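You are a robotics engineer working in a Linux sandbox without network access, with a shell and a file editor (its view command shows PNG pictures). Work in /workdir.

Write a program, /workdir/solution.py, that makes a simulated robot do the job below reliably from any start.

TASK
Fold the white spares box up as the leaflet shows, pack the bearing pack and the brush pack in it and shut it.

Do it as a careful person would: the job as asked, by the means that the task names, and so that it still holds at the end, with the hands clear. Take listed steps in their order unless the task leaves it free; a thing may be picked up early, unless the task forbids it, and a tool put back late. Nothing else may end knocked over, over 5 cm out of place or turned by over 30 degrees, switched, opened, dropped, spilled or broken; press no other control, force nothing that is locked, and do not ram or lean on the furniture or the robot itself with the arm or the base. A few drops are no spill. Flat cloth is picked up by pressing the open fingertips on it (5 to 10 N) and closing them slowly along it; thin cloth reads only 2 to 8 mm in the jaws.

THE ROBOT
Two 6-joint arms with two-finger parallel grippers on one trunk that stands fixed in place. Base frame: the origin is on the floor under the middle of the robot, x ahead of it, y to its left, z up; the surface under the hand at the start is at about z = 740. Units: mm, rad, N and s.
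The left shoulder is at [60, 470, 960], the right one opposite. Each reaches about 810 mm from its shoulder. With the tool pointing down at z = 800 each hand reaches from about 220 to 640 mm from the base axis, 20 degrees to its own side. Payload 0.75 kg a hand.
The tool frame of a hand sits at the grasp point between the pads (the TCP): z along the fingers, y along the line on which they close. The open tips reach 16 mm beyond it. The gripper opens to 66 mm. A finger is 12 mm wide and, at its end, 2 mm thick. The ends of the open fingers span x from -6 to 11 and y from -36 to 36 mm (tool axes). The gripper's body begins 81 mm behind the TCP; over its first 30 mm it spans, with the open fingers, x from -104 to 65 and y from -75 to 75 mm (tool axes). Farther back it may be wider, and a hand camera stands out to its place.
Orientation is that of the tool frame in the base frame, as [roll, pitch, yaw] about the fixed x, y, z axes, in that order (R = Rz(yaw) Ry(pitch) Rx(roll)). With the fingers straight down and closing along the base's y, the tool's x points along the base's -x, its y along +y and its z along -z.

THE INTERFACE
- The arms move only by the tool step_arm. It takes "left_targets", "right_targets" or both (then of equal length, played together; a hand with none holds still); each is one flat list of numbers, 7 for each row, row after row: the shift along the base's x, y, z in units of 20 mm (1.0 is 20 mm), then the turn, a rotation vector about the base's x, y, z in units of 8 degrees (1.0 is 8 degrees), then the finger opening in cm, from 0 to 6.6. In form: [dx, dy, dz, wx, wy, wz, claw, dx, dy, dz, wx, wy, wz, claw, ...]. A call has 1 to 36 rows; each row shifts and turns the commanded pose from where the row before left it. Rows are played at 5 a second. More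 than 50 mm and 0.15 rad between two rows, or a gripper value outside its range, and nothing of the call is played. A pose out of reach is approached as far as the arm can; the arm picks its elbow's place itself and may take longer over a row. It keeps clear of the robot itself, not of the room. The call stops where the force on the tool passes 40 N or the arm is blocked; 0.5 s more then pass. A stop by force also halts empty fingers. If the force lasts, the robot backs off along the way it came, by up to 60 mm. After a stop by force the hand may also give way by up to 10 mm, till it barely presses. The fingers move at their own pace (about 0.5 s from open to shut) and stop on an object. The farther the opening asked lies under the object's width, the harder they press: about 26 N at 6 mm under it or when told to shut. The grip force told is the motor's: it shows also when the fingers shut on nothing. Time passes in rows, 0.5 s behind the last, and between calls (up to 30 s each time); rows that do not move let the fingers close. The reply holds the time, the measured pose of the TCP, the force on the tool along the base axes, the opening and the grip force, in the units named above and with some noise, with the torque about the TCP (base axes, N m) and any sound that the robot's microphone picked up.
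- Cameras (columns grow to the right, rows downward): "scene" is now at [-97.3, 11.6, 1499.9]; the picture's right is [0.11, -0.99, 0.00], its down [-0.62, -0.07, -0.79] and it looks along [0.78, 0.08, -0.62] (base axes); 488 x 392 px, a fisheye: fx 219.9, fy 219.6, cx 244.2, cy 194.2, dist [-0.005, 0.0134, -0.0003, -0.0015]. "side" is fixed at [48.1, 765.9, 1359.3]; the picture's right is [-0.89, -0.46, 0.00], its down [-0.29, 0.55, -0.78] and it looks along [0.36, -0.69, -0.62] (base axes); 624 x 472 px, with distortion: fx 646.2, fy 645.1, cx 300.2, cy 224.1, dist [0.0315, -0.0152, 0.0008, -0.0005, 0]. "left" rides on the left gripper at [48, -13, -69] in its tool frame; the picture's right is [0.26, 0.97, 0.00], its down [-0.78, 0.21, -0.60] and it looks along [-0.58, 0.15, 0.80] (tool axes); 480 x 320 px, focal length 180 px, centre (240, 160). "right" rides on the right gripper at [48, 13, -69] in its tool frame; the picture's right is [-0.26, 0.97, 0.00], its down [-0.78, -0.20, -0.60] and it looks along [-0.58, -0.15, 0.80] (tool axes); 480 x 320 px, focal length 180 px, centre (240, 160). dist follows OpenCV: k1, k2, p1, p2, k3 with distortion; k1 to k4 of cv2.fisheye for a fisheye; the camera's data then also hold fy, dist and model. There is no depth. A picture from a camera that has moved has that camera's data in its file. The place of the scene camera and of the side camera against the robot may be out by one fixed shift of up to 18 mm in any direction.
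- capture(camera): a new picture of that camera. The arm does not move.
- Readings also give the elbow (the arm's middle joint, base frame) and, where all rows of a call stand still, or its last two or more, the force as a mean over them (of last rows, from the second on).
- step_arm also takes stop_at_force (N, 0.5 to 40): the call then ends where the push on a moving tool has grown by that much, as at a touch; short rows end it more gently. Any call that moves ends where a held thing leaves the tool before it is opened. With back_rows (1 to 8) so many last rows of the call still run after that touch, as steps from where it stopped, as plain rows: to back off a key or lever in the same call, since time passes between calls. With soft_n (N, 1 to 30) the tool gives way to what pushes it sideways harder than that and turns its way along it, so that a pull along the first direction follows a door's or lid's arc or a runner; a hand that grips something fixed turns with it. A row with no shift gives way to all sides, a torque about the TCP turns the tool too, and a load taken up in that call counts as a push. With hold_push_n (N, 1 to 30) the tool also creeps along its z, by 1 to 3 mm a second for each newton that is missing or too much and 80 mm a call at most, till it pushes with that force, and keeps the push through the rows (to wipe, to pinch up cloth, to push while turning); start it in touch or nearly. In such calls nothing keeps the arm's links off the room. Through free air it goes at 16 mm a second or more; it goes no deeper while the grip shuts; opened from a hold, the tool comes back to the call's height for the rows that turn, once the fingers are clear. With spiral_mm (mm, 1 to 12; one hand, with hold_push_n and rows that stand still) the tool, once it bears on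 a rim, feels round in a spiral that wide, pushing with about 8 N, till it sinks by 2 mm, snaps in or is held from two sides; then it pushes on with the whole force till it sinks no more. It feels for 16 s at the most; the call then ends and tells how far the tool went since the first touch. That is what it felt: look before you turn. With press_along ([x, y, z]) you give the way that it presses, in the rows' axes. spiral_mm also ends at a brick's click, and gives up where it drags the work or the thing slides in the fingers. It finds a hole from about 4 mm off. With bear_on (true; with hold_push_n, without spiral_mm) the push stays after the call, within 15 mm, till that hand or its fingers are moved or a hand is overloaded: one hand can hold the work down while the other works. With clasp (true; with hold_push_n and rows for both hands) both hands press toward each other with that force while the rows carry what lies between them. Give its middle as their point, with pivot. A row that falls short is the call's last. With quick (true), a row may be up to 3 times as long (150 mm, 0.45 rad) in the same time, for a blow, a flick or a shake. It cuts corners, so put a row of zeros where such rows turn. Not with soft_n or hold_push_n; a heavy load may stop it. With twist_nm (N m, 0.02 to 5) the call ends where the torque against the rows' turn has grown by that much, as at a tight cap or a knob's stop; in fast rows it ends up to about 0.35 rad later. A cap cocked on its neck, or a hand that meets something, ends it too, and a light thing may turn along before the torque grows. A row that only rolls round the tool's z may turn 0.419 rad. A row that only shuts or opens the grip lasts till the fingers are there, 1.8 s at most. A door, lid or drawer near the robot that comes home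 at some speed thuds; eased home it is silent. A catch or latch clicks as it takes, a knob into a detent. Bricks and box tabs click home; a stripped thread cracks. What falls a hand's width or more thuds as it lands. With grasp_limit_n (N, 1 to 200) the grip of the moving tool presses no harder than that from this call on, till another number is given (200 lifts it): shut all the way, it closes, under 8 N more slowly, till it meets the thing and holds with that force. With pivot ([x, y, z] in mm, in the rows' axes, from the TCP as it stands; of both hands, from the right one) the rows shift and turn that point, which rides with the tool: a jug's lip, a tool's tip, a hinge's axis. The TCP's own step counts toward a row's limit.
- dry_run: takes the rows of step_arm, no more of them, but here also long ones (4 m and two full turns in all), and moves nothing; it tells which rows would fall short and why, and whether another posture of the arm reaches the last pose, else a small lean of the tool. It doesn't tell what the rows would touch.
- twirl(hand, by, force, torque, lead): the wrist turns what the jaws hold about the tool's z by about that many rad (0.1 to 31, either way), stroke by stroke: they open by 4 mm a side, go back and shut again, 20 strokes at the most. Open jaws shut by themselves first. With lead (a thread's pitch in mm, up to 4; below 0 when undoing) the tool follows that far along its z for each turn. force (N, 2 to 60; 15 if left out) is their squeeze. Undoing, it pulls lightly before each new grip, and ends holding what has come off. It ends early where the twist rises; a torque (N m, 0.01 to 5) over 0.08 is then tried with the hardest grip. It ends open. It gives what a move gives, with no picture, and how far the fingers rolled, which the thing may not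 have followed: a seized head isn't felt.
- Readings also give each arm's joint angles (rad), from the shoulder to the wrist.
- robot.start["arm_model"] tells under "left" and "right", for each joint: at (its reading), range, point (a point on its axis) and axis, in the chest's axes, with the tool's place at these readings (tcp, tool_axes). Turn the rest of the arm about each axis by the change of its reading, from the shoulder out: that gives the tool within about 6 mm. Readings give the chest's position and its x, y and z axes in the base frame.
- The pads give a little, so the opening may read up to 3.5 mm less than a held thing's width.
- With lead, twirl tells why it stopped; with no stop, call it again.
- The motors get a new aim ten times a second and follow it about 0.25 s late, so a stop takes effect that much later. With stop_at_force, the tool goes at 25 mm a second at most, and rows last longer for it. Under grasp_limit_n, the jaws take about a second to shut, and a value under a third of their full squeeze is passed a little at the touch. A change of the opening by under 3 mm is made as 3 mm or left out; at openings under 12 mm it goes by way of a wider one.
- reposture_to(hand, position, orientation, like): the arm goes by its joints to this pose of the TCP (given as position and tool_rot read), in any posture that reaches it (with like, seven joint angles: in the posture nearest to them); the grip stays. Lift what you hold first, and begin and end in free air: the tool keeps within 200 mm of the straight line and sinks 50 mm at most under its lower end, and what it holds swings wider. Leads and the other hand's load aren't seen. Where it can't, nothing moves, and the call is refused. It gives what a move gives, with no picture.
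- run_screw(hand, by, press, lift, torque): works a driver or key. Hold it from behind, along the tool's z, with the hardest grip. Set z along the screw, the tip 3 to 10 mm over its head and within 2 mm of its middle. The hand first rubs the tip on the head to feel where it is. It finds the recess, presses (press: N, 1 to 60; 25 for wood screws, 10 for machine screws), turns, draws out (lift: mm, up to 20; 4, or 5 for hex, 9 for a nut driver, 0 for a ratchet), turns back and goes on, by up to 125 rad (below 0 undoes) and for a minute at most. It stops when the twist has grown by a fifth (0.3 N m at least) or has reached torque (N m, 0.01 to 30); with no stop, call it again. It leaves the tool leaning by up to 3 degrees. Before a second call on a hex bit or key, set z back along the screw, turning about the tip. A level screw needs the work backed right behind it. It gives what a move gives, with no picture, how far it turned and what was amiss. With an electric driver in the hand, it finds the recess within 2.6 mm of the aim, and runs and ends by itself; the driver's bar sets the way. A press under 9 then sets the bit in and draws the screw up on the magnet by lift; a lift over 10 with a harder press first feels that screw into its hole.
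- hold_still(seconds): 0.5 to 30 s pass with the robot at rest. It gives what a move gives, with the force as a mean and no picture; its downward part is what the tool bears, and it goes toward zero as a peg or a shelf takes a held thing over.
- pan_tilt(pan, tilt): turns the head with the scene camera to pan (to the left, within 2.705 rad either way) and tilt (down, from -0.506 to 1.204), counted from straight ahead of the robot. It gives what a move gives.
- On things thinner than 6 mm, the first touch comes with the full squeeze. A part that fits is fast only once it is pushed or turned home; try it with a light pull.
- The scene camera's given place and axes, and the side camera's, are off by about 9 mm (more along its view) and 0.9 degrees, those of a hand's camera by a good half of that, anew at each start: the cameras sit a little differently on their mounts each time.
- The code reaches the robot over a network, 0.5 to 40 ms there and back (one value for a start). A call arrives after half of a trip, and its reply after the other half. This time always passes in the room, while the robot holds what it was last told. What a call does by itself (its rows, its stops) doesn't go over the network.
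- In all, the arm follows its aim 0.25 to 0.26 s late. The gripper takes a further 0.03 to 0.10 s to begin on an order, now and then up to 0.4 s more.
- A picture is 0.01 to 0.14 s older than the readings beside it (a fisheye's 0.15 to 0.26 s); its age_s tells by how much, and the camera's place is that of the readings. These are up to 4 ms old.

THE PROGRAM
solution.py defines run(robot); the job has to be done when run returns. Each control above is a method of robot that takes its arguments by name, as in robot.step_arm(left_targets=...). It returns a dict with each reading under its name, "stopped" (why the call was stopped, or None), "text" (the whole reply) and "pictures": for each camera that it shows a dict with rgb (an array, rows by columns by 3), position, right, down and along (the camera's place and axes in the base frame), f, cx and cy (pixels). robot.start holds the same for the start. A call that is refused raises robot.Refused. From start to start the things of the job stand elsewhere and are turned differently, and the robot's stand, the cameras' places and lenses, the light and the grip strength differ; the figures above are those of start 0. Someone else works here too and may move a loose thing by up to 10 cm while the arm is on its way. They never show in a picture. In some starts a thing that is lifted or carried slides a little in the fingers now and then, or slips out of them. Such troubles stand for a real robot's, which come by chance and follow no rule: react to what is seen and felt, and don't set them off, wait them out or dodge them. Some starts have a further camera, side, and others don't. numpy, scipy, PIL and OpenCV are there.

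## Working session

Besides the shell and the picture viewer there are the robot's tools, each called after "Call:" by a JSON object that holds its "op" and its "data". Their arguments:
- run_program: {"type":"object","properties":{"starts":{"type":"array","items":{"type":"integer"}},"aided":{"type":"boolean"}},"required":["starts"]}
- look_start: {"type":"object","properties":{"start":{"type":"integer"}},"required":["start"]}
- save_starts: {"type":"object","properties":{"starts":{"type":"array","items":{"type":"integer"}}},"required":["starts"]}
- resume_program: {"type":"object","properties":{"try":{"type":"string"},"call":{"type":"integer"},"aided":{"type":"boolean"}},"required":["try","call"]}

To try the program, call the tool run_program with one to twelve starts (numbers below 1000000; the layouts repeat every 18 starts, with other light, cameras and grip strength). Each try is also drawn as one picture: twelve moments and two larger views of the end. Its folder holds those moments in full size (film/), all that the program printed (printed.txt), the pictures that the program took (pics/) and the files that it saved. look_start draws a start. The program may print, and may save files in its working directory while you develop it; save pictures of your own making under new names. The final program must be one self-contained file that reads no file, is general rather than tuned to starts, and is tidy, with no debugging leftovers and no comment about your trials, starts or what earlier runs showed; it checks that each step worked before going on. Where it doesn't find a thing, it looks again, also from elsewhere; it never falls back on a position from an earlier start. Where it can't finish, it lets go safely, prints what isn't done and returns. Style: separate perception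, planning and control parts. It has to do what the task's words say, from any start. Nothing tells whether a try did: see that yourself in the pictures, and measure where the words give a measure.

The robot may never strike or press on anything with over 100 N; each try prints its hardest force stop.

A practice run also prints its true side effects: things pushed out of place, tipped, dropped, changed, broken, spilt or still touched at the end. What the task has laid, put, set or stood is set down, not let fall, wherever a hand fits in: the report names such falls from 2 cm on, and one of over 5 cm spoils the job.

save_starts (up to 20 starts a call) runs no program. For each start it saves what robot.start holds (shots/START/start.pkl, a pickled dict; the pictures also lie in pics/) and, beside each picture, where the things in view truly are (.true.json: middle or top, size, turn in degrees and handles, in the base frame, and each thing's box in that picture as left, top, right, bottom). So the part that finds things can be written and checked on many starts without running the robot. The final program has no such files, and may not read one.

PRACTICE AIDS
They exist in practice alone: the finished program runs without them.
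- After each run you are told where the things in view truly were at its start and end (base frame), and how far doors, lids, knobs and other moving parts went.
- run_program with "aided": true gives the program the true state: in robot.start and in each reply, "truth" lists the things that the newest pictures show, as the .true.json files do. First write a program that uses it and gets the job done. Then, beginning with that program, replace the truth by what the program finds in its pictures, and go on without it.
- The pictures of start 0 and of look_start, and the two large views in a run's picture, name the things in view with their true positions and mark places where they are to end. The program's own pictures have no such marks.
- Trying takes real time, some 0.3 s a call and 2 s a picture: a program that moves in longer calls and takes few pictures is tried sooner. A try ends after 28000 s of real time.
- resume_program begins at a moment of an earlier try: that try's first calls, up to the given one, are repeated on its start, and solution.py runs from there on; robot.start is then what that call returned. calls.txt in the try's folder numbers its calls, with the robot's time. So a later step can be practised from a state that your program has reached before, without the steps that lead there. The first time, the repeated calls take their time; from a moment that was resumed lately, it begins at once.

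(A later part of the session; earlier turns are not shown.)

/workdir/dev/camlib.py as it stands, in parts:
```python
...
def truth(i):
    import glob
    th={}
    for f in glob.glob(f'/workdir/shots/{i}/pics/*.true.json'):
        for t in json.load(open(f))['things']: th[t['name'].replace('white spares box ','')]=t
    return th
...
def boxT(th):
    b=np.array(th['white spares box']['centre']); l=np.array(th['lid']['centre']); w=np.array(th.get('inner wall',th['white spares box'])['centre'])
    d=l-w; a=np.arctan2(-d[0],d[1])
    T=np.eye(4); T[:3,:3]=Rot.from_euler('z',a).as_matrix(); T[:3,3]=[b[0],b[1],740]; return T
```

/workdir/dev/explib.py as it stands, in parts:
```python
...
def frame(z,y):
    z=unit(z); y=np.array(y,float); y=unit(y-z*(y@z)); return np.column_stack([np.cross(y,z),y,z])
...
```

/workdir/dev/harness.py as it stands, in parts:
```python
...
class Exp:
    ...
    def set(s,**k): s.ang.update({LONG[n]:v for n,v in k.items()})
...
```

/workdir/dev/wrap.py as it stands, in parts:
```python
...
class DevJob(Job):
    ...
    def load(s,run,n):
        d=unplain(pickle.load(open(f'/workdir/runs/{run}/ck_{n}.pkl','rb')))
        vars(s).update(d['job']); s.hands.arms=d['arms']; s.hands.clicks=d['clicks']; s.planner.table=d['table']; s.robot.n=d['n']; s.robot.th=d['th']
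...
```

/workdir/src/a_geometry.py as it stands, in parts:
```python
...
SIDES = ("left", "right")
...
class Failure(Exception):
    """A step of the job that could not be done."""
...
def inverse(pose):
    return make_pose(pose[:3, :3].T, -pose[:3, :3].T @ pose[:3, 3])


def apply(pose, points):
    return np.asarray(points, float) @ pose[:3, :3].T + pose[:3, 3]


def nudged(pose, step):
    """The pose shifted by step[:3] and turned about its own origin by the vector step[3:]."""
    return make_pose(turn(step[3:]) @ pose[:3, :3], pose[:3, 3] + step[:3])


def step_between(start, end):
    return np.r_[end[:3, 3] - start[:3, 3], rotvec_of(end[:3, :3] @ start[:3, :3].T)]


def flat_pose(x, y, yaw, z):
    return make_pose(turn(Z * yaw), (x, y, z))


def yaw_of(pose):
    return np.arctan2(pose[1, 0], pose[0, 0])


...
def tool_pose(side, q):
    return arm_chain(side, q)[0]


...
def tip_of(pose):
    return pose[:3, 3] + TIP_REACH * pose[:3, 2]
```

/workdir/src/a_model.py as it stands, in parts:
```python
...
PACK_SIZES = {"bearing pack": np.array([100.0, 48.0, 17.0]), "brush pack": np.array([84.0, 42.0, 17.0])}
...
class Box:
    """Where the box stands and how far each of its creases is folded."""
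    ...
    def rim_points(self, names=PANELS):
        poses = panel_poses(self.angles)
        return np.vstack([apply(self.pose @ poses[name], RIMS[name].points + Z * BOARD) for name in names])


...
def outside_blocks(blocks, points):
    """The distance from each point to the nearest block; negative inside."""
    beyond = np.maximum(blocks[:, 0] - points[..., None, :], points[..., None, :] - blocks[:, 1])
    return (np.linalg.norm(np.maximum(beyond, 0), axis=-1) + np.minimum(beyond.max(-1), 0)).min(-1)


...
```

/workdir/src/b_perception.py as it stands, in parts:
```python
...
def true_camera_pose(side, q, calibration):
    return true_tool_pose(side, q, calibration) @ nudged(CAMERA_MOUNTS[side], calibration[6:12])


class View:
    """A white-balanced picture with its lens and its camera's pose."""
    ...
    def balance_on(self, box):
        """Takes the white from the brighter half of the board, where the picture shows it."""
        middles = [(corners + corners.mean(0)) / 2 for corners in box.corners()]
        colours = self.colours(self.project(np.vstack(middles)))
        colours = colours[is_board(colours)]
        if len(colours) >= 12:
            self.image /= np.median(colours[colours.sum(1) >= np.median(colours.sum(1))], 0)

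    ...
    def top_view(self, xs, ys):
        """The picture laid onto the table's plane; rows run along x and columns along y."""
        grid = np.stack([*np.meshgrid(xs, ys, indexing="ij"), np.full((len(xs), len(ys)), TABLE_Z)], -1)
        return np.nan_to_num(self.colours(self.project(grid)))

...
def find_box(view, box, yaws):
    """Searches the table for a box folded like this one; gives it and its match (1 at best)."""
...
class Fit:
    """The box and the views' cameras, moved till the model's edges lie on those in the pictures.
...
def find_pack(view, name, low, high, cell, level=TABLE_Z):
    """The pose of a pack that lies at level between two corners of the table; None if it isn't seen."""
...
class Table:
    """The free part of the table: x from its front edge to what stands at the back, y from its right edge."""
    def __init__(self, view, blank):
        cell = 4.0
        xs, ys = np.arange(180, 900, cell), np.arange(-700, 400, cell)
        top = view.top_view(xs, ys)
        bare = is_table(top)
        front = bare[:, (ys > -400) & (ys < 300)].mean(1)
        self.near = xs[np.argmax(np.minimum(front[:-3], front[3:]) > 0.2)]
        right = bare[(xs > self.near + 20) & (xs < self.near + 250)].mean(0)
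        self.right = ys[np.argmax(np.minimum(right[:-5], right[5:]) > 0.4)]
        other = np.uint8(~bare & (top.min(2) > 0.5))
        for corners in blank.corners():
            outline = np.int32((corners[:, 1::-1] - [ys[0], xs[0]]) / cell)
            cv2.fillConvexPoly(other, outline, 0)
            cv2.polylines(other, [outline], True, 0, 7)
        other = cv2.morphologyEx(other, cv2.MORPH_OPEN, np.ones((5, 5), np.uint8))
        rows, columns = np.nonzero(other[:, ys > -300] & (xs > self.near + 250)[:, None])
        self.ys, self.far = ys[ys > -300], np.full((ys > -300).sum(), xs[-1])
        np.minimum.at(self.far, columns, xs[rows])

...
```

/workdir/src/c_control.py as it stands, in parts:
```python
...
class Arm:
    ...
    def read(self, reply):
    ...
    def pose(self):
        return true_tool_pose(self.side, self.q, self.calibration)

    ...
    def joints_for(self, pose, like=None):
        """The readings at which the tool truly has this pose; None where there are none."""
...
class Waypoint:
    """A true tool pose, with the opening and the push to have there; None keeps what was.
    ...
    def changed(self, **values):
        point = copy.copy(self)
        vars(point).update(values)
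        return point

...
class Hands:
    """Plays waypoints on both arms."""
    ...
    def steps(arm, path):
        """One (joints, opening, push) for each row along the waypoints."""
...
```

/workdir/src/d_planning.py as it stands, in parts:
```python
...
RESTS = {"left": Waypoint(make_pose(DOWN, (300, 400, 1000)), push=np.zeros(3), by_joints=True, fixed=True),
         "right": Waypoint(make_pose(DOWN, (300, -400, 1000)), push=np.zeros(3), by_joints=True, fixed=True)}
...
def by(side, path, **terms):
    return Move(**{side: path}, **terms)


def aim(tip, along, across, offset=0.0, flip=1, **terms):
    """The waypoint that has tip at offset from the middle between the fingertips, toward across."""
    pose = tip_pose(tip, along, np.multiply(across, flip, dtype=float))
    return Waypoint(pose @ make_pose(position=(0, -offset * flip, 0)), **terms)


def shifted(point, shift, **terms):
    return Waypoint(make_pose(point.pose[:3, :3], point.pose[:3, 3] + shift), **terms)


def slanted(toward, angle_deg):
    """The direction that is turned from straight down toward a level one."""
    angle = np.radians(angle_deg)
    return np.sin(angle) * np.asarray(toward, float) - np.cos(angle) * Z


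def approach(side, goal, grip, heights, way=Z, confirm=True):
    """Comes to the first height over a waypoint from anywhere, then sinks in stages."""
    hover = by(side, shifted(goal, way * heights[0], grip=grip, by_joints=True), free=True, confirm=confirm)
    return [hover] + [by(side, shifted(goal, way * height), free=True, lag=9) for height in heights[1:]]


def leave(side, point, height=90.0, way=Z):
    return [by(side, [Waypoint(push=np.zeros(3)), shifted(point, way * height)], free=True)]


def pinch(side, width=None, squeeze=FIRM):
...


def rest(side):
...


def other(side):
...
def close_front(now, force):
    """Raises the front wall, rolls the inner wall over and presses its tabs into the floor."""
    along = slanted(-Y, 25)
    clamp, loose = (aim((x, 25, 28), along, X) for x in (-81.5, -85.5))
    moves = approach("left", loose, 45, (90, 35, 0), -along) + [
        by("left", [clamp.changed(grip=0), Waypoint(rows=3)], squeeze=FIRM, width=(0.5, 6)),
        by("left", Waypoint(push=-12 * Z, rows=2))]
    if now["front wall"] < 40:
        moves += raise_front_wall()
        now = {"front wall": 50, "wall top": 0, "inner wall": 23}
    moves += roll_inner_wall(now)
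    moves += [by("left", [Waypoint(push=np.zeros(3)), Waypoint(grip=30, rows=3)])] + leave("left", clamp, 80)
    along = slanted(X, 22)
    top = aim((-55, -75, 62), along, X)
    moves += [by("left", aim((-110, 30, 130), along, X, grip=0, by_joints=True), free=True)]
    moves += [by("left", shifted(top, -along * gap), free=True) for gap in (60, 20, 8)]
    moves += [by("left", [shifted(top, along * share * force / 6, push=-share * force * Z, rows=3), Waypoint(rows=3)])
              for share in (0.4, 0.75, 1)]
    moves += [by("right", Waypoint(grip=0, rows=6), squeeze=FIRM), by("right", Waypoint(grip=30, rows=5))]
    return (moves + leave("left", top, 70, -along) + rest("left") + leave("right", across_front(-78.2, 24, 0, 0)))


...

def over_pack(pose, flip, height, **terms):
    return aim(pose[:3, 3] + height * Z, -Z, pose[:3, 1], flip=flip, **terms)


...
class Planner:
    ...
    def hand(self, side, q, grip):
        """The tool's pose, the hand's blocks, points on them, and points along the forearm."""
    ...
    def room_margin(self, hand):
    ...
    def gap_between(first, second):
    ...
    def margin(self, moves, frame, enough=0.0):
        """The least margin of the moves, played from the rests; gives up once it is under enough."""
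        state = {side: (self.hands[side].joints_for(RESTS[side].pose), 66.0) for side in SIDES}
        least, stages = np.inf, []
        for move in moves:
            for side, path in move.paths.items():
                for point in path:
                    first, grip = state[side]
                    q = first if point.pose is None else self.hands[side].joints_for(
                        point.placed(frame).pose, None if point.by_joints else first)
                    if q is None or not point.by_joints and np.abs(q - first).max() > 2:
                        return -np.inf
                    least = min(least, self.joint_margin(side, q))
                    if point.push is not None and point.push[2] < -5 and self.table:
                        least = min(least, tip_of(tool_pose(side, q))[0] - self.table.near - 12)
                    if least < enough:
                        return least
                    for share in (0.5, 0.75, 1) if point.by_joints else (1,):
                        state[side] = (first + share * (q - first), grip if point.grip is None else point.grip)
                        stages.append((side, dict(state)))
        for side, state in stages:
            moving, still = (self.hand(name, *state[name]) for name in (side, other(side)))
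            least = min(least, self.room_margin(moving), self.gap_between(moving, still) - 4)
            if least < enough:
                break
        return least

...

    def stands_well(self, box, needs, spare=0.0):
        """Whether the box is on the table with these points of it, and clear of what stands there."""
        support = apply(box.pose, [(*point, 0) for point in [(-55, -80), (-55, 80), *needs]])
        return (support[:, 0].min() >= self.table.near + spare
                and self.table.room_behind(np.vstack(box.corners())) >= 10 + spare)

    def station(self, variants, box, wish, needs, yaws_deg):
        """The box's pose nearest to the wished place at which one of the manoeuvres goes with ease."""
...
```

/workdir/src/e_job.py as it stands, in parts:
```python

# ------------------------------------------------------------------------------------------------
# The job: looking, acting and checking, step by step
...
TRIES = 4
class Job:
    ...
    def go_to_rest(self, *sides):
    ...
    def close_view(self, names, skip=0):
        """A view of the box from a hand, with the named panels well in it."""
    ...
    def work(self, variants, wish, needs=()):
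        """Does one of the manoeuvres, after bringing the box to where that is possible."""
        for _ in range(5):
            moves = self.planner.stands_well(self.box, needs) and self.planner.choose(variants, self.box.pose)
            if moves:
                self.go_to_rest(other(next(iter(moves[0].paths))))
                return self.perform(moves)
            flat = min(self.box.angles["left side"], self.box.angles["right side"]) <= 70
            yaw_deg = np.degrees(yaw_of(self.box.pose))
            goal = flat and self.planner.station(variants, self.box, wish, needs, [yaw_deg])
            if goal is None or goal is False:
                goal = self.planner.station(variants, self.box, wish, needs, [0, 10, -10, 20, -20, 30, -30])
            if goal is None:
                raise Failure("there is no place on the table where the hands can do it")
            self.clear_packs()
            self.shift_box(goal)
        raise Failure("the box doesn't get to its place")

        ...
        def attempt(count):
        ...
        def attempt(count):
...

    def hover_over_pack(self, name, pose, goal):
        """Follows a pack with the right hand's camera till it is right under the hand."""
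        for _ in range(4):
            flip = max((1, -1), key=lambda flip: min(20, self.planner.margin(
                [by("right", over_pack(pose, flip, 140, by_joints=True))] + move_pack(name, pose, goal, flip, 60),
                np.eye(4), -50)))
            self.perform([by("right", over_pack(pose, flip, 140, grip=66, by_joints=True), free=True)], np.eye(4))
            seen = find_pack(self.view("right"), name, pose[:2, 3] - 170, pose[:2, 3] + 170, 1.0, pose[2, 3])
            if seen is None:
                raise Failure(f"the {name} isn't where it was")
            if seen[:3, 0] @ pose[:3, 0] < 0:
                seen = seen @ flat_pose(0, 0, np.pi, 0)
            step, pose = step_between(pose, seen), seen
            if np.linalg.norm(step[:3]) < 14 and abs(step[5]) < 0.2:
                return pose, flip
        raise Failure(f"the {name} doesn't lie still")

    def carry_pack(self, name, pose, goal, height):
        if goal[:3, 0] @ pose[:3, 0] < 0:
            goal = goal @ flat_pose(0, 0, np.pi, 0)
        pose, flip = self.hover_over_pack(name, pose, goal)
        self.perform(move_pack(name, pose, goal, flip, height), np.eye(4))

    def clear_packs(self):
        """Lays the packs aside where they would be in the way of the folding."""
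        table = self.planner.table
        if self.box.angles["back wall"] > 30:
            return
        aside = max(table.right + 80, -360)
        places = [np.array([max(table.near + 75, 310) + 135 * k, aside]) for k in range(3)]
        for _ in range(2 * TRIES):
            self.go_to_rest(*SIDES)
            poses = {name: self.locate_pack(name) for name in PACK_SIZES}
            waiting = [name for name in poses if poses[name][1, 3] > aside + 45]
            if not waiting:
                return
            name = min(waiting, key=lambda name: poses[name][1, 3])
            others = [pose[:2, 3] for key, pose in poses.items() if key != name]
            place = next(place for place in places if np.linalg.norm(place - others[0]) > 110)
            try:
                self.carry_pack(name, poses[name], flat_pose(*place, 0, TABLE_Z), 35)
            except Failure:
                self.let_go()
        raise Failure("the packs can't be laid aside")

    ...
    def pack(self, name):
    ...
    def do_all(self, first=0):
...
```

```bash
cd /workdir; for d in runs/043*; do echo $d; grep -v ' free ' $d/log.txt | cut -c1-200 | head -60; done
```

```text
runs/043_start1
#3 t4 r4   >> find_blank  cpu0.5 (475.9,97.3,740.0,4.0) err [26.9  5.8  0.  -0.7] 
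#5 t7 r7       fit 118 16
#5 t7 r7   >> sight_blank left True cpu0.2 (475.9,97.3,740.0,4.0) err [27.1  5.9  0.  -0.6] 
#7 t10 r10       fit 131 12
#7 t10 r10   >> sight_blank left False cpu0.1 (463.1,91.6,740.1,7.8) err [14.3  0.2  0.1  3.2] 
#9 t14 r14       fit 88 2
#9 t14 r14   >> sight_blank left False cpu0.1 (452.2,90.7,740.7,5.1) err [ 3.4 -0.7  0.7  0.5] 
#11 t18 r18       fit 74 12
#11 t18 r18   >> sight_blank left False cpu0.1 (448.5,90.5,740.4,4.6) err [-0.4 -0.9  0.4 -0.1] 
#13 t23 r22       fit 121 10
#13 t23 r22   >> sight_blank left False cpu0.1 (447.2,90.4,740.3,4.7) err [-1.6 -1.   0.3  0.1] 
#13 t23 r22   >> sight_blank left False cpu0.0 (447.1,89.9,740.3,4.7) err [-1.7 -1.5  0.3  0.1] 
#15 t26 r25       fit 84 3
#15 t26 r25   >> sight_blank left False cpu0.1 (447.1,89.9,740.3,4.7) err [-1.7 -1.5  0.3  0.1] 
#18 t32 r30       fit 130 7
#18 t32 r30   >> sight_blank right True cpu0.2 (447.2,89.4,740.1,4.6) err [-1.6 -1.9  0.1  0.1] 
#20 t34 r33       fit 114 12
#20 t34 r33   >> sight_blank right False cpu0.1 (447.6,89.7,740.1,4.7) err [-1.2 -1.7  0.1  0.1] 
#22 t39 r37       fit 115 10
#22 t39 r37   >> sight_blank right False cpu0.1 (448.9,91.5,740.1,4.9) err [0.1 0.1 0.1 0.3] 
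#24 t42 r41       fit 102 9
#24 t42 r41   >> sight_blank right False cpu0.1 (448.9,91.6,740.1,4.9) err [0.1 0.2 0.1 0.3] 
#26 t47 r45       fit 100 8
#26 t47 r45   >> sight_blank right False cpu0.1 (450.1,92.7,740.7,5.1) err [1.3 1.3 0.7 0.5] 
#28 t49 r48       fit 98 9
#28 t49 r48   >> sight_blank right False cpu0.1 (450.2,92.6,740.6,5.1) err [1.4 1.2 0.6 0.5] 
#30 t53 r51       fit 128 5
#30 t53 r51   >> sight_blank right False cpu0.1 (450.0,92.7,740.6,5.0) err [1.2 1.3 0.6 0.5] 
#33 t58 r56   >> find_blank  cpu0.5 (475.9,97.3,740.0,4.0) err [26.9  5.8  0.  -0.7] 
#34 t58 r57       fit 189 9
#34 t58 r57   >> calibrate_arms  cpu5.9 (450.6,93.1,740.2,5.1) err [1.6 1.6 0.2 0.4] 
#35 t59 r58 CHECKPOINT clear_packs  call 35
#35 t59 r58 STOP
#35 t59 r58   >> end (450.6,93.1,740.2,5.1) err [1.6 1.6 0.2 0.4] 
runs/043_start12
#3 t4 r5   >> find_blank  cpu0.5 (449.4,135.2,740.0,28.0) err [25.3 -0.1  0.   1.5] 
#5 t7 r8       fit 145 9
#5 t7 r8   >> sight_blank left True cpu0.2 (449.4,135.2,740.0,28.0) err [25.2 -0.   0.   1.4] 
#7 t10 r11       fit 140 15
#7 t10 r11   >> sight_blank left False cpu0.1 (435.7,140.5,739.8,27.1) err [11.5  5.3 -0.2  0.6] 
#9 t14 r14       fit 101 2
#9 t14 r14   >> sight_blank left False cpu0.1 (427.2,146.8,740.3,27.6) err [ 3.  11.6  0.3  1.1] 
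#11 t18 r20       fit 137 7
#11 t18 r20   >> sight_blank left False cpu0.1 (426.1,145.5,740.5,27.6) err [ 2.  10.2  0.5  1.1] 
#13 t24 r25       fit 168 18
#13 t24 r25   >> sight_blank left False cpu0.1 (427.3,143.4,739.7,27.8) err [ 3.1  8.2 -0.3  1.3] 
#13 t24 r25   >> sight_blank left False cpu0.0 (427.0,143.1,739.6,27.8) err [ 2.8  7.9 -0.4  1.3] 
#15 t28 r28       fit 106 3
#15 t28 r28   >> sight_blank left False cpu0.1 (427.0,143.1,739.6,27.8) err [ 2.8  7.9 -0.4  1.3] 
#18 t33 r32       fit 106 1
#18 t33 r32   >> sight_blank right True cpu0.2 (426.4,143.3,739.5,27.8) err [ 2.2  8.2 -0.5  1.4] 
#20 t35 r35       fit 142 8
#20 t35 r35   >> sight_blank right False cpu0.1 (426.4,143.1,739.6,27.8) err [ 2.2  7.9 -0.4  1.3] 
#22 t40 r39       fit 177 14
#22 t40 r39   >> sight_blank right False cpu0.1 (421.9,137.1,739.3,27.0) err [-2.4  2.  -0.7  0.6] 
#24 t43 r43       fit 111 3
#24 t43 r43   >> sight_blank right False cpu0.1 (421.2,135.6,738.9,26.9) err [-2.9  0.4 -1.1  0.3] 
#26 t47 r46       fit 108 2
#26 t47 r46   >> sight_blank right False cpu0.1 (421.1,135.6,738.7,26.9) err [-3.1  0.4 -1.3  0.3] 
#28 t50 r48       fit 87 7
#28 t50 r48   >> sight_blank right False cpu0.1 (421.1,135.5,738.7,26.9) err [-3.1  0.3 -1.3  0.3] 
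#30 t53 r51       fit 83 4
#30 t53 r51   >> sight_blank right False cpu0.1 (421.2,135.7,738.6,26.9) err [-3.   0.5 -1.4  0.3] 
#33 t58 r56   >> find_blank  cpu0.5 (449.4,135.2,740.0,28.0) err [25.3 -0.1  0.   1.5] 
#34 t58 r57       fit 234 7
#34 t58 r57   >> calibrate_arms  cpu5.6 (420.7,135.2,739.0,26.8) err [-3.4 -0.1 -1.   0.3] 
#35 t60 r58 CHECKPOINT clear_packs  call 35
#35 t60 r58 STOP
#35 t60 r58   >> end (420.7,135.2,739.0,26.8) err [-3.4 -0.1 -1.   0.3] 
runs/043_start13
#3 t4 r4   >> find_blank  cpu0.5 (390.4,95.2,740.0,-28.0) err [-0.8 17.   0.   0.5] 
#5 t7 r8       fit 167 14
#5 t7 r8   >> sight_blank left True cpu0.2 (390.4,95.2,740.0,-28.0) err [-1.  17.2  0.   0.4] 
#7 t9 r11       fit 159 16
#7 t9 r11   >> sight_blank left False cpu0.1 (388.2,83.5,739.7,-28.0) err [-3.2  5.5 -0.3  0.4] 
#9 t14 r14       fit 149 11
#9 t14 r14   >> sight_blank left False cpu0.1 (385.0,79.1,740.3,-28.7) err [-6.4  1.1  0.3 -0.3] 
#11 t18 r18       fit 102 4
#11 t18 r18   >> sight_blank left False cpu0.1 (384.9,77.5,740.5,-27.3) err [-6.5 -0.5  0.5  1.1] 
#13 t23 r23       fit 108 6
#13 t23 r23   >> sight_blank left False cpu0.1 (382.2,80.2,742.0,-28.0) err [-9.2  2.2  2.   0.3] 
#13 t23 r23   >> sight_blank left False cpu0.0 (381.6,80.7,742.4,-28.0) err [-9.8  2.7  2.4  0.3] 
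#15 t26 r26       fit 145 24
#15 t26 r26   >> sight_blank left False cpu0.1 (381.6,80.7,742.4,-28.0) err [-9.8  2.7  2.4  0.3] 
#18 t31 r31       fit 150 13
#18 t31 r31   >> sight_blank right True cpu0.2 (382.0,80.5,742.7,-28.2) err [-9.4  2.5  2.7  0.2] 
#20 t33 r33       fit 123 9
#20 t33 r33   >> sight_blank right False cpu0.1 (382.0,80.2,742.4,-28.2) err [-9.4  2.2  2.4  0.2] 
#22 t38 r37       fit 120 5
#22 t38 r37   >> sight_blank right False cpu0.1 (383.1,80.4,741.9,-28.0) err [-8.3  2.4  1.9  0.3] 
#24 t42 r42       fit 99 6
#24 t42 r42   >> sight_blank right False cpu0.1 (383.0,80.5,741.7,-28.0) err [-8.4  2.5  1.7  0.3] 
#26 t46 r46       fit 146 10
#26 t46 r46   >> sight_blank right False cpu0.1 (384.7,81.2,741.9,-27.8) err [-6.7  3.2  1.9  0.6] 
#28 t49 r49       fit 151 4
#28 t49 r49   >> sight_blank right False cpu0.1 (384.8,81.5,741.6,-27.8) err [-6.6  3.5  1.6  0.6] 
#30 t52 r52       fit 105 4
#30 t52 r52   >> sight_blank right False cpu0.1 (384.5,81.4,741.2,-27.8) err [-6.9  3.4  1.2  0.6] 
#33 t57 r56   >> find_blank  cpu0.5 (390.4,95.2,740.0,-28.0) err [-0.8 17.   0.   0.5] 
#34 t57 r58       fit 240 7
#34 t57 r58   >> calibrate_arms  cpu5.9 (385.0,82.0,741.1,-27.8) err [-6.3  3.9  1.1  0.7] 
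#35 t59 r58 CHECKPOINT clear_packs  call 35
#35 t59 r58 STOP
#35 t59 r58   >> end (385.0,82.0,741.1,-27.8) err [-6.3  3.9  1.1  0.7] 
runs/043_start6
#3 t4 r5   >> find_blank  cpu0.6 (329.9,194.5,740.0,12.0) err [ 8.9 12.9  0.  -0.2] 
#5 t7 r8       fit 117 17
#5 t7 r8   >> sight_blank left True cpu0.2 (329.9,194.5,740.0,12.0) err [ 8.9 12.9  0.  -0.2] 
#7 t9 r11       fit 118 25
#7 t9 r11   >> sight_blank left False cpu0.1 (326.5,185.4,740.0,11.4) err [ 5.5  3.8  0.  -0.8] 
#9 t14 r15       fit 52 12
#9 t14 r15   >> sight_blank left False cpu0.1 (325.7,181.7,740.1,11.9) err [ 4.7  0.1  0.1 -0.3] 
#11 t18 r20       fit 89 26
#11 t18 r20   >> sight_blank left False cpu0.1 (326.0,180.0,740.1,12.4) err [ 5.  -1.6  0.1  0.2] 
#13 t24 r24       fit 97 15
#13 t24 r24   >> sight_blank left False cpu0.1 (324.8,181.6,740.6,12.4) err [ 3.8 -0.   0.6  0.2] 
#13 t24 r25   >> sight_blank left False cpu0.0 (325.2,181.3,740.5,12.4) err [ 4.2 -0.3  0.5  0.2] 
#15 t28 r28       fit 100 4
#15 t28 r28   >> sight_blank left False cpu0.1 (325.2,181.3,740.5,12.4) err [ 4.2 -0.3  0.5  0.2] 
#18 t34 r33       fit 152 22
#18 t34 r33   >> sight_blank right True cpu0.2 (326.6,180.0,740.0,12.3) err [ 5.7 -1.5 -0.   0.1] 
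#20 t36 r35       fit 116 31
#20 t36 r35   >> sight_blank right False cpu0.1 (326.6,180.1,740.0,12.3) err [ 5.7 -1.5 -0.   0.1] 
#22 t41 r40       fit 120 14
#22 t41 r40   >> sight_blank right False cpu0.1 (327.7,181.7,740.1,12.5) err [6.7 0.1 0.1 0.3] 
#24 t44 r43       fit 75 8
#24 t44 r43   >> sight_blank right False cpu0.1 (325.5,179.2,739.7,12.0) err [ 4.5 -2.4 -0.3 -0.2] 
#26 t48 r47       fit 85 12
#26 t48 r47   >> sight_blank right False cpu0.1 (326.9,181.1,740.8,12.3) err [ 5.9 -0.5  0.8  0.1] 
#28 t51 r50       fit 126 6
#28 t51 r50   >> sight_blank right False cpu0.1 (327.1,181.3,740.5,12.4) err [ 6.1 -0.3  0.5  0.2] 
#30 t55 r53       fit 115 8
#30 t55 r53   >> sight_blank right False cpu0.1 (327.0,181.6,740.4,12.4) err [ 6.  -0.   0.4  0.1] 
#33 t60 r59   >> find_blank  cpu0.5 (329.9,194.5,740.0,12.0) err [ 8.9 12.9  0.  -0.2] 
#34 t60 r60       fit 171 3
#34 t60 r60   >> calibrate_arms  cpu6.0 (327.5,182.0,740.3,12.4) err [6.5 0.4 0.3 0.2] 
#35 t62 r61 CHECKPOINT clear_packs  call 35
#35 t62 r61 STOP
#35 t62 r61   >> end (327.5,182.0,740.3,12.4) err [6.5 0.4 0.3 0.2] 
```

```bash
cd /workdir && cat > dev/lib.py <<'E'
import glob,pickle,time,sys
for _f in sorted(glob.glob('/workdir/src/*.py')):
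    exec(compile(open(_f).read(),_f,'exec'))
np.set_printoptions(suppress=True,precision=1,linewidth=200)
SHORT={'left side':'L','right side':'R','left front ear':'LF','right front ear':'RF','left back ear':'LB','right back ear':'RB','front wall':'F','wall top':'T','inner wall':'I','back wall':'B','lid':'D','left lid wing':'LW','right lid wing':'RW','lid flap':'K'}
LONG={v:k for k,v in SHORT.items()}
def unplain(o):
    if isinstance(o,dict):
        d={k:unplain(v) for k,v in o.items()}
        if '__c' in d:
            c=globals()[d.pop('__c')]; x=c.__new__(c); vars(x).update(d); return x
        return d
    if isinstance(o,list): return [unplain(v) for v in o]
    return o
def pics(run): return unplain(pickle.load(open(glob.glob(f'/workdir/runs/{run}*')[0]+'/pics.pkl','rb')))
def ck(run,n=None):
    fs=sorted(glob.glob(glob.glob(f'/workdir/runs/{run}*')[0]+f'/ck_{n or "*"}.pkl')); return unplain(pickle.load(open(fs[0],'rb')))
def pstr(P): return '-' if P is None else f"({P[0,3]:.1f},{P[1,3]:.1f},{P[2,3]:.1f},{np.degrees(yaw_of(P)):.1f})"
def mkview(p,scene_pose=None):
    c=p['cam']
    if c=='scene': return View(p['pic'],p['scene_pose'] if scene_pose is None else scene_pose)
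    a=p['arms'][c]; return View(p['pic'],true_camera_pose(c,a.q,a.calibration))
def tile(ims,cols,path='/workdir/tmp/m.png'):
    h=max(i.shape[0] for i in ims); w=max(i.shape[1] for i in ims)
    ims=[np.pad(i,((0,h-i.shape[0]),(0,w-i.shape[1]),(0,0))) for i in ims]
    while len(ims)%cols: ims.append(ims[0]*0)
    cv2.imwrite(path,np.vstack([np.hstack(ims[i:i+cols]) for i in range(0,len(ims),cols)]))
E
cat > tmp/t2.py <<'E'
import sys; sys.path.insert(0,'/workdir/dev')
from lib import *
ims=[]
for s in (1,6,12,13):
    run=f'043_start{s}'; run=[r for r in glob.glob('/workdir/runs/043*') if r.endswith(f'start{s}')][0].split('/')[-1]
    P=unplain(pickle.load(open(f'/workdir/runs/{run}/pics.pkl','rb'))); c=unplain(pickle.load(open(f'/workdir/runs/{run}/ck_35.pkl','rb')))
    v=mkview(P[-1],c['job']['scene_pose']); v.balance_on(c['job']['box']); t=c['table']
    xs,ys=np.arange(100,900,2.),np.arange(-700,600,2.)
    top=v.top_view(xs,ys); im=np.uint8(np.clip(top[...,::-1]*200,0,255)).copy()
    px=lambda x,y:(int((y+700)/2),int((x-100)/2))
    cv2.line(im,px(t.near,-700),px(t.near,600),(0,255,0)); cv2.line(im,px(100,t.right),px(900,t.right),(0,255,0))
    for y,f in zip(t.ys,t.far): cv2.circle(im,px(f,y),1,(0,0,255))
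    for n in PACK_SIZES:
        p=find_pack(v,n,(t.near-60,t.right-20),(760,450),3.0); print(s,n,pstr(p),P[-1]['truth'][n]['centre'],P[-1]['truth'][n]['yaw'])
    print(t.near,t.right,t.far.min())
    ims.append(im[::-1,::-1])
tile(ims,2)
E
python tmp/t2.py
```

```text
1 bearing pack (489.4,-183.2,740.0,3.7) [483.0, -184.0, 748.0] 4.0
1 brush pack (603.5,-151.5,740.0,-7.0) [596.0, -152.0, 748.0] -7.0
328.0 -504.0 704.0
6 bearing pack (278.8,-162.3,740.0,5.1) [273.0, -161.0, 748.0] 5.0
6 brush pack (335.5,-89.6,740.0,12.6) [328.0, -88.0, 748.0] 12.0
228.0 -500.0 556.0
12 bearing pack (318.8,-239.5,740.0,-19.5) [322.0, -236.0, 748.0] -19.0
12 brush pack (315.6,-84.7,740.0,-11.4) [319.0, -84.0, 748.0] -12.0
216.0 -552.0 620.0
13 bearing pack (333.8,-173.3,740.0,31.8) [336.0, -176.0, 748.0] 31.0
13 brush pack (544.1,-165.9,740.0,18.6) [547.0, -171.0, 748.0] 20.0
224.0 -544.0 604.0
```

View /workdir/tmp/m.png

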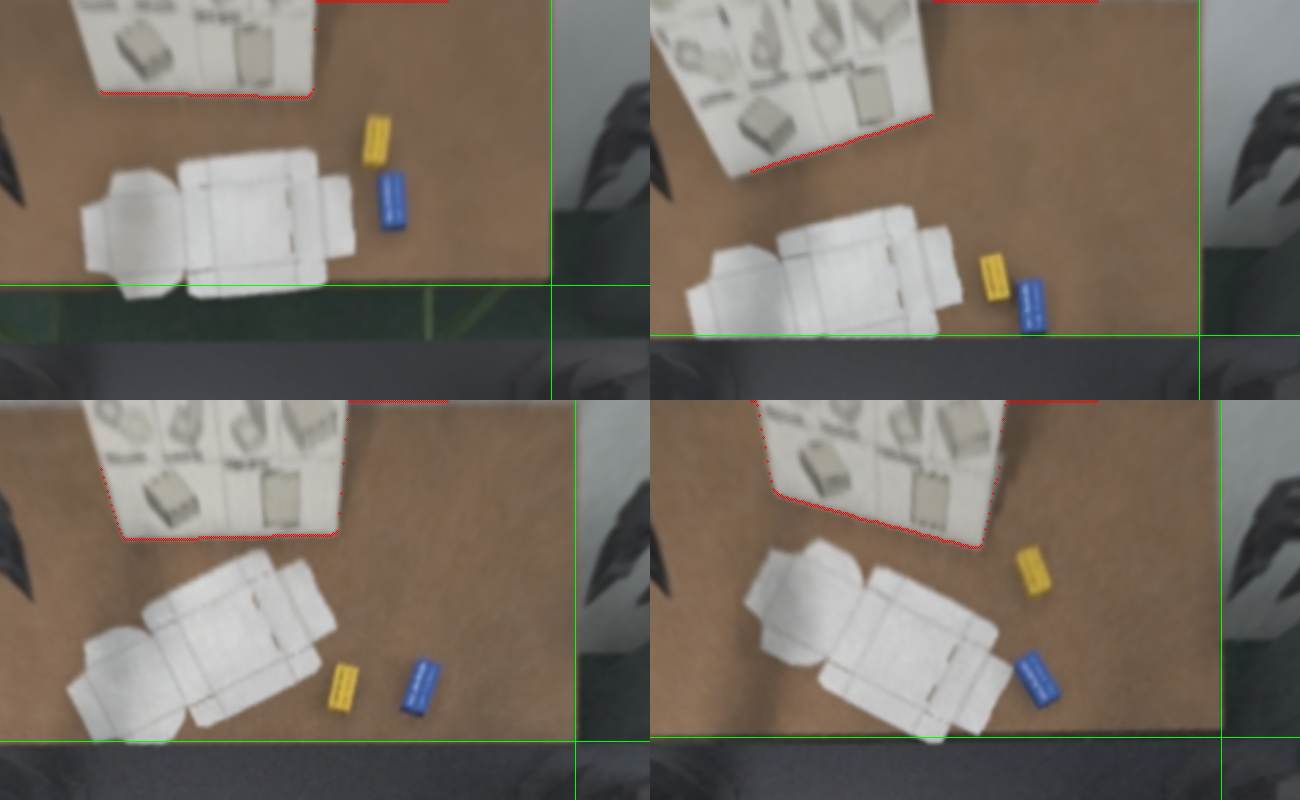

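```bash
cd /workdir && sed -i 's/self.near = xs\[np.argmax(np.minimum(front\[:-3\], front\[3:\]) > 0.2)\]/self.near = xs[np.argmax(np.minimum(front[:-3], front[3:]) > 0.2)] + 12/' src/b_perception.py && cat > dev/rehearse.py <<'E'
import sys; sys.path.insert(0,'/workdir/dev')
from lib import *
import camlib
class FakeRobot:
    Refused=KeyError
    def __init__(s,start): s.start=start
    def __getattr__(s,n): raise RuntimeError('robot call '+n)
def surface(box):
    return box.rim_points()
class Dry(Job):
    verbose=False
    def __init__(s,i):
        st=camlib.load(i); super().__init__(FakeRobot(st)); th=camlib.truth(i)
        s.box=Box(camlib.boxT(th)); v=View(st['pictures']['scene']); b,_=find_box(v,s.box,[yaw_of(s.box.pose)])
        v.pose=nudged(v.pose,np.r_[s.box.pose[:3,3]-b.pose[:3,3],0,0,0]); Fit([v],s.box,1e-3,{},6); v.balance_on(s.box)
        s.planner.table=Table(v,s.box); s.packs={n:flat_pose(*th[n]['centre'][:2],np.radians(th[n]['yaw']),740) for n in PACK_SIZES}
        s.hands.move=s.move; s.hands.wait=s.wait; s.hands.close_in=lambda *a,**k:None; s.t=0; s.out=[]; s.tag=''; s.inbox=set(); s.warn={}
        for h in SIDES:
            a=s.hands[h]; a.q=a.goal=a.joints_for(RESTS[h].pose); a.settle_aim=lambda x:None
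    def wait(s,t): s.t+=t
    def move(s,free=True,options=None,**paths):
        n=0
        for h,p in paths.items():
            a=s.hands[h]; steps=Hands.steps(a,p); n=max(n,len(steps)); p=p if isinstance(p,list) else [p]
            if p[0].by_joints:
                rim=surface(s.box); o=s.hands[other(h)]; oh=s.planner.hand(other(h),o.goal,o.grip)
                for q,g,_,_ in steps:
                    hd=s.planner.hand(h,q,g); c=outside_blocks(hd[1],apply(inverse(hd[0]),rim)).min(); z=hd[2][:,2].min()-740
                    for k,v,lim in (('box',c,12),('table',z,25),('room',s.planner.room_margin(hd),0),('hands',s.planner.gap_between(hd,oh),10)):
                        if v<lim: key=(s.tag,h[0],k); s.warn[key]=min(s.warn.get(key,99),round(v))
            a.goal,a.grip,a.push,a.drive=steps[-1]; a.q=a.goal; a.width=a.grip
        s.t+=0.2*n+0.55
        return True
    def perform(s,moves,frame=None):
        moves=[copy.copy(m) for m in moves]
        for m in moves: m.width=None
        super().perform(moves,frame)
    def view(s,c): s.t+=0.3; return None
    def confirm(s,side): pass
    def look(s,unsure=None): s.close_view(list(unsure or {}))
    def locate_pack(s,n): s.go_to_rest(*SIDES); return s.packs[n]
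    def carry_pack(s,name,pose,goal,height):
        t=s.tag; s.tag='carry'; s.cur=pose; super().carry_pack(name,pose,goal,height); s.packs[name]=goal; s.tag=t
        if height>60: s.inbox.add(name)
    def is_packed(s,n): return n in s.inbox
    def shift_box(s,goal,*a):
        s.out.append(f'[{s.tag}>{goal[0,3]:.0f},{goal[1,3]:.0f},{np.degrees(yaw_of(goal)):.0f}]'); super().shift_box(goal,*a)
    def let_go(s): s.out.append('LETGO'); s.go_to_rest(*SIDES)
    def achieve(s,what,done,attempt,*a,**k):
        s.tag=next((SHORT[n] for n in sorted(SHORT,key=len,reverse=True) if n in what),what[4:12])+('^' if 'lift' in what else '')
        def att(c):
            if 'front wall' in what: s.hands.clicks+=1
            try: attempt(c)
            except Failure as e: s.out.append(f'!{s.tag}:{e}'); raise
        super().achieve(what,done,att,*a,**k)
G=Job.hover_over_pack.__globals__
if __name__=='__main__':
    for i in map(int,sys.argv[1:] or range(18)):
        d=Dry(i); G['find_pack']=lambda *a:d.cur; t=time.process_time(); T=d.planner.table
        print(i,pstr(d.box.pose),'near',T.near,'right',T.right,'far',T.far.min(),end=' ')
        d.do_all(1); print('sim %.0fs cpu %.0fs'%(d.t,time.process_time()-t),' '.join(d.out)); print('    ',' '.join(f'{a}/{h}/{k}={v}' for (a,h,k),v in d.warn.items()),flush=True)
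E
(timeout 550 python dev/rehearse.py 7 0 1 2 > tmp/r1.txt 2>&1 &  timeout 550 python dev/rehearse.py 6 12 13 3 > tmp/r2.txt 2>&1; wait); cat tmp/r1.txt tmp/r2.txt | cut -c1-700
```

```text
7 (476.0,82.0,740.0,12.3) near 240.0 right -552.0 far 596.0 sim 885s cpu 6s [R^>400,85,12] [I^>400,-30,0] [RB>400,30,0] [K>392,-130,0] [B>385,-30,0]
     F/l/hands=-7
0 (426.0,119.0,740.0,-10.1) near 244.0 right -500.0 far 612.0 sim 873s cpu 6s [I^>400,-30,0] [RB>400,30,0] [K>392,-130,0] [B>385,-30,0]
     F/l/hands=-7
1 (449.0,91.0,740.0,4.5) near 336.0 right -504.0 far 704.0 Not done: laying the packs aside, folding the box, packing the bearing pack, packing the brush pack, shutting the box (the packs can't be laid aside).
sim 16s cpu 0s LETGO LETGO LETGO LETGO LETGO LETGO LETGO LETGO
     
2 (396.0,147.0,740.0,33.1) near 240.0 right -548.0 far 596.0 sim 902s cpu 6s [L^>415,85,33] [L>430,10,33] [I^>400,-30,0] [RB>400,30,0] [K>392,-130,0] [B>385,-30,0]
     F/l/hands=-7
6 (321.0,182.0,740.0,12.2) near 240.0 right -500.0 far 548.0 sim 895s cpu 6s [L^>415,85,12] [I^>400,-30,0] [RB>400,30,0] [K>392,-130,0] [B>385,-30,0]
     F/l/hands=-7
12 (424.0,135.0,740.0,26.6) near 236.0 right -556.0 far 624.0 sim 885s cpu 6s [L>430,40,27] [I^>400,-30,0] [RB>400,30,0] [K>392,-130,0] [B>385,-30,0]
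     F/l/hands=-7
13 (391.0,78.0,740.0,-28.3) near 244.0 right -544.0 far 608.0 sim 902s cpu 6s [L>445,175,-28] [R^>400,85,0] [I^>400,-30,0] [RB>400,30,0] [K>392,-130,0] [B>385,-30,0]
     F/l/hands=-7
3 (428.0,100.0,740.0,-7.8) near 288.0 right -548.0 far 644.0 sim 946s cpu 6s [R^>385,85,-8] [R>430,115,-8] [I^>400,-30,0] [RB>400,30,0] [K>392,-130,0] [LW^>422,-130,0] [RW^>392,-130,0] [B>385,-30,0]
     F/l/hands=-7
```

```bash
cd /workdir && cat > tmp/t3.py <<'E'
import sys; sys.path.insert(0,'/workdir/dev')
from rehearse import *
d=Dry(7); d.box=Box(flat_pose(400,30,0,740),{LONG[k]:v for k,v in dict(L=86,R=86,LF=89,RF=89,LB=92,RB=92,I=23).items()})
mv=d.move
def move(free=True,options=None,**paths):
    for h,p in paths.items():
        a=d.hands[h]; steps=Hands.steps(a,p); o=d.hands[other(h)]; oh=d.planner.hand(other(h),o.goal,o.grip)
        g=[d.planner.gap_between(d.planner.hand(h,q,g),oh) for q,g,_,_ in steps]
        print(h,len(steps),apply(inverse(d.box.pose),tip_of(tool_pose(h,steps[-1][0]))),np.round(steps[-1][0],2).tolist(),'gap',np.round(g) if min(g)<20 else round(min(min(g),999)))
    return mv(free,options,**paths)
d.hands.move=move
d.perform(close_front(d.box.angles,25))
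E
python tmp/t3.py
```

```text
left 12 [-85.5  63.  109.6] [-0.84, 0.3, 1.93, -0.49, 0.64, 1.09] gap 999
left 2 [-85.5  39.8  59.7] [-0.88, 0.45, 1.89, -0.56, 0.53, 1.14] gap 999
left 2 [-85.5  25.   28. ] [-0.9, 0.55, 1.84, -0.61, 0.47, 1.18] gap 999
left 4 [-81.5  25.   28. ] [-0.9, 0.56, 1.83, -0.61, 0.48, 1.18] gap 999
left 2 [-81.5  25.   28. ] [-0.9, 0.56, 1.83, -0.61, 0.48, 1.18] gap 999
right 11 [  42.  -189.7  115.8] [0.39, 0.45, 1.83, 1.07, 0.84, -0.35] gap 160
right 3 [  42.  -189.7   54.8] [0.39, 0.59, 1.84, 1.2, 0.78, -0.54] gap 161
right 1 [  42.  -189.7   34.8] [0.39, 0.65, 1.83, 1.24, 0.76, -0.6] gap 178
right 2 [  42.  -176.7   30.8] [0.42, 0.67, 1.81, 1.25, 0.75, -0.59] gap 169
right 19 [ 42.  -56.3  64.5] [0.71, 0.74, 1.38, 0.66, 0.74, 0.27] gap 65
right 7 [  42.  -102.3   64.5] [0.63, 0.66, 1.54, 0.73, 0.72, 0.13] gap 69
right 11 [  42.  -147.3  134.5] [0.55, 0.46, 1.62, 0.66, 0.85, 0.16] gap 90
right 3 [  42.  -188.2   86.5] [0.56, 0.51, 1.64, 0.4, 0.85, 0.31] gap 120
right 31 [ 42.  -71.5  49. ] [0.78, 0.83, 1.16, 0.21, 0.99, 0.68] gap 54
right 4 [ 42.  -76.3  33.7] [0.81, 0.91, 1.03, 0.08, 1.13, 0.78] gap 53
right 11 [ 42.  -75.9  30.1] [0.84, 0.99, 0.88, 0.0, 1.27, 0.84] gap 48
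right 3 [ 42. -77.  27.] [0.84, 0.99, 0.89, -0.0, 1.26, 0.84] gap 46
right 9 [ 42.  -78.2  24. ] [0.83, 0.99, 0.9, -0.0, 1.25, 0.83] gap 49
left 4 [-81.5  25.   28. ] [-0.9, 0.56, 1.83, -0.61, 0.48, 1.18] gap 50
left 4 [-81.5  25.  108. ] [-0.9, 0.39, 1.8, -0.44, 0.66, 0.99] gap 50
left 8 [-110.   30.  130.] [-1.22, 0.4, 1.67, 0.44, 0.98, 0.12] gap 73
left 4 [-77.5 -75.  117.6] [-1.23, 0.79, 1.03, 0.39, 1.22, 0.23] gap [74. 55. 34. 20.]
left 2 [-62.5 -75.   80.5] [-1.21, 0.85, 1.03, 0.39, 1.15, 0.22] gap 25
left 1 [-58.  -75.   69.4] [-1.2, 0.88, 1.02, 0.4, 1.13, 0.22] gap 27
left 6 [-54.4 -75.   60.5] [-1.19, 0.89, 1.02, 0.4, 1.11, 0.22] gap 25
left 6 [-53.8 -75.   59.1] [-1.19, 0.9, 1.02, 0.4, 1.11, 0.22] gap 25
left 6 [-53.4 -75.   58.1] [-1.19, 0.9, 1.02, 0.4, 1.11, 0.22] gap 25
right 6 [ 42.  -78.2  24. ] [0.83, 0.99, 0.9, -0.0, 1.25, 0.83] gap 25
right 5 [ 42.  -78.2  24. ] [0.83, 0.99, 0.9, 0.0, 1.25, 0.83] gap 25
left 4 [-81.2 -75.  126.9] [-1.24, 0.77, 1.02, 0.38, 1.24, 0.23] gap [25. 32. 23. 19.]
left 16 [-100.  370.  244.] [-0.28, -0.34, 2.12, 0.0, 1.36, -0.28] gap [  1.  -7.  10.  29.  47.  67.  98. 133. 169. 205. 240.  inf  inf  inf  inf  inf]
right 4 [ 42.  -78.2 114. ] [0.83, 0.89, 0.79, -0.0, 1.46, 0.83] gap 999
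```

```bash
cd /workdir && python - <<'E'
p='src/d_planning.py'; s=open(p).read()
s=s.replace('''    moves += [by("left", aim((-110, 30, 130), along, X, grip=0, by_joints=True), free=True)]
''','''    aside = by("left", aim((-110, 30, 130), along, X, grip=0, by_joints=True), free=True)
    moves += [aside]
''')
s=s.replace('''leave("left", top, 70, -along) + rest("left")''','''leave("left", top, 60, -along) + [aside] + rest("left")''')
i=s.index("def over_pack"); j=s.index("# ------",i)
s=s[:i]+'''def over_pack(pose, hold, height, **terms):
    """The right hand over a pack. The hold is the tool's lean along the pack, and its flip."""
    lean_deg, flip = hold
    return aim(pose[:3, 3] + height * Z, slanted(pose[:3, 0], lean_deg), pose[:3, 1], flip=flip, **terms)


def hover_over(pose, hold):
    return [by("right", over_pack(pose, hold, 140, grip=66, by_joints=True), free=True)]


def move_pack(name, start, end, hold, height):
    """Takes a pack by its long sides, carries it at a height and sets it down, all in the base frame."""
    width = PACK_SIZES[name][1]
    held = (width - 5, width + 3)
    grasp, release = over_pack(start, hold, 7), over_pack(end, hold, 6.5)
    return approach("right", grasp, 66, (100, 28, 0))[1:] + pinch("right", held) + [
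        by("right", shifted(grasp, height * Z, speed=20), free=True, width=held),
        by("right", shifted(release, height * Z, speed=25), free=True, width=held),
        by("right", shifted(release, 20 * Z, speed=20), free=True, width=held, lag=9),
        by("right", release.changed(speed=7)), by("right", Waypoint(grip=width + 7, rows=2))] + leave("right", release, 110)


'''+s[j:]
s=s.replace("for share in (0.5, 0.75, 1) if point.by_joints","for share in (0.15, 0.4, 0.7, 0.85, 1) if point.by_joints")
open(p,'w').write(s)
p='src/e_job.py'; s=open(p).read()
i=s.index("    def hover_over_pack"); j=s.index("    def clear_packs")
s=s[:i]+'''    def carry_pack(self, name, pose, goal, height):
        """Follows a pack with the right hand's camera till it lies under the hand, then moves it."""
        if goal[:3, 0] @ pose[:3, 0] < 0:
            goal = goal @ flat_pose(0, 0, np.pi, 0)
        for _ in range(TRIES):
            hold = self.planner.pack_hold(name, pose, goal, height)
            self.perform(hover_over(pose, hold), np.eye(4))
            seen = find_pack(self.view("right"), name, pose[:2, 3] - 170, pose[:2, 3] + 170, 1.0, pose[2, 3])
            if seen is None:
                raise Failure(f"the {name} isn't where it was")
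            if seen[:3, 0] @ pose[:3, 0] < 0:
                seen = seen @ flat_pose(0, 0, np.pi, 0)
            step, pose = step_between(pose, seen), seen
            if np.linalg.norm(step[:3]) < 14 and abs(step[5]) < 0.2:
                return self.perform(move_pack(name, pose, goal, hold, height), np.eye(4))
        raise Failure(f"the {name} doesn't lie still")

'''+s[j:]
s=s.replace('''            goal = flat and self.planner.station(variants, self.box, wish, needs, [yaw_deg])
            if goal is None or goal is False:
''','''            goal = self.planner.station(variants, self.box, wish, needs, [yaw_deg]) if flat else None
            if goal is None:
''')
open(p,'w').write(s)
p='src/d_planning.py'; s=open(p).read()
s=s.replace('''    def stands_well(''','''    def pack_hold(self, name, start, end, height):
        """The most upright way to hold a pack that reaches both places."""
        for enough in (12.0, 0.0):
            for hold in itertools.product((0, 12, -12, 24, -24, 36, -36), (1, -1)):
                moves = hover_over(start, hold) + move_pack(name, start, end, hold, height)
                if self.margin(moves, np.eye(4), enough) >= enough:
                    return hold
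        raise Failure(f"the {name} is out of reach")

    def stands_well(''')
open(p,'w').write(s)
p='dev/rehearse.py'; s=open(p).read()
s=s.replace("Job.hover_over_pack.__globals__","Job.carry_pack.__globals__")
open(p,'w').write(s)
E
(timeout 550 python dev/rehearse.py 1 4 5 8 9 10 > tmp/r1.txt 2>&1 &  timeout 550 python dev/rehearse.py 11 14 15 16 17 > tmp/r2.txt 2>&1; wait); cat tmp/r1.txt tmp/r2.txt | cut -c1-500
```

```text
1 (449.0,91.0,740.0,4.5) near 336.0 right -504.0 far 704.0 sim 962s cpu 7s [L^>475,100,4] [R^>415,85,4] [I^>400,-30,0] [RB>400,30,0] [F>445,10,-10] [K>407,-130,0] [LW^>422,-70,-10] [RW^>407,-115,0] [B>400,-30,0]
     
4 (362.0,61.0,740.0,32.3) near 240.0 right -552.0 far 588.0 sim 904s cpu 6s [L^>415,85,32] [L>430,10,32] [I^>400,-30,0] [RB>400,30,0] [K>392,-130,0] [B>385,-30,0]
     
5 (464.0,157.0,740.0,9.4) near 240.0 right -496.0 far 592.0 Not done: laying the packs aside, folding the box, packing the bearing pack, packing the brush pack, shutting the box (the packs can't be laid aside).
sim 0s cpu 0s LETGO LETGO LETGO LETGO LETGO LETGO LETGO LETGO LETGO
     
8 (402.0,132.0,740.0,-1.3) near 240.0 right -544.0 far 604.0 sim 872s cpu 5s [I^>400,-30,0] [RB>400,30,0] [K>392,-130,0] [B>385,-30,0]
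     
9 (375.0,45.0,740.0,-5.5) near 228.0 right -548.0 far 620.0 sim 882s cpu 5s [L^>400,85,-6] [I^>400,-30,0] [RB>400,30,0] [K>392,-130,0] [B>385,-30,0]
     
10 (417.0,134.0,740.0,-23.0) near 240.0 right -552.0 far 656.0 sim 901s cpu 6s [L>445,175,-23] [R^>400,85,0] [I^>400,-30,0] [RB>400,30,0] [K>392,-130,0] [B>385,-30,0]
     
11 (442.0,63.0,740.0,-8.4) near 228.0 right -552.0 far 616.0 sim 905s cpu 6s [R^>385,85,-8] [R>430,130,-8] [I^>400,-30,0] [RB>400,30,0] [K>392,-130,0] [B>385,-30,0]
     
14 (452.0,123.0,740.0,-3.7) near 240.0 right -552.0 far 668.0 sim 883s cpu 6s [R^>400,85,-4] [I^>400,-30,0] [RB>400,30,0] [K>392,-130,0] [B>385,-30,0]
     
15 (443.0,40.0,740.0,-16.2) near 244.0 right -548.0 far 632.0 sim 936s cpu 6s [L^>400,85,-16] [L>445,160,-16] [R^>385,85,-16] [R>445,160,-16] [I^>400,-30,0] [RB>400,30,0] [K>392,-130,0] [B>385,-30,0]
     
16 (426.0,77.0,740.0,8.4) near 240.0 right -560.0 far 576.0 sim 867s cpu 5s [I^>400,-30,0] [RB>400,30,0] [K>392,-130,0] [B>385,-30,0]
     
17 (420.0,94.0,740.0,-3.5) near 292.0 right -552.0 far 652.0 sim 914s cpu 6s [I^>400,-30,0] [RB>400,30,0] [K>392,-130,0] [LW^>422,-130,0] [RW^>392,-130,0] [B>385,-30,0]
     
```

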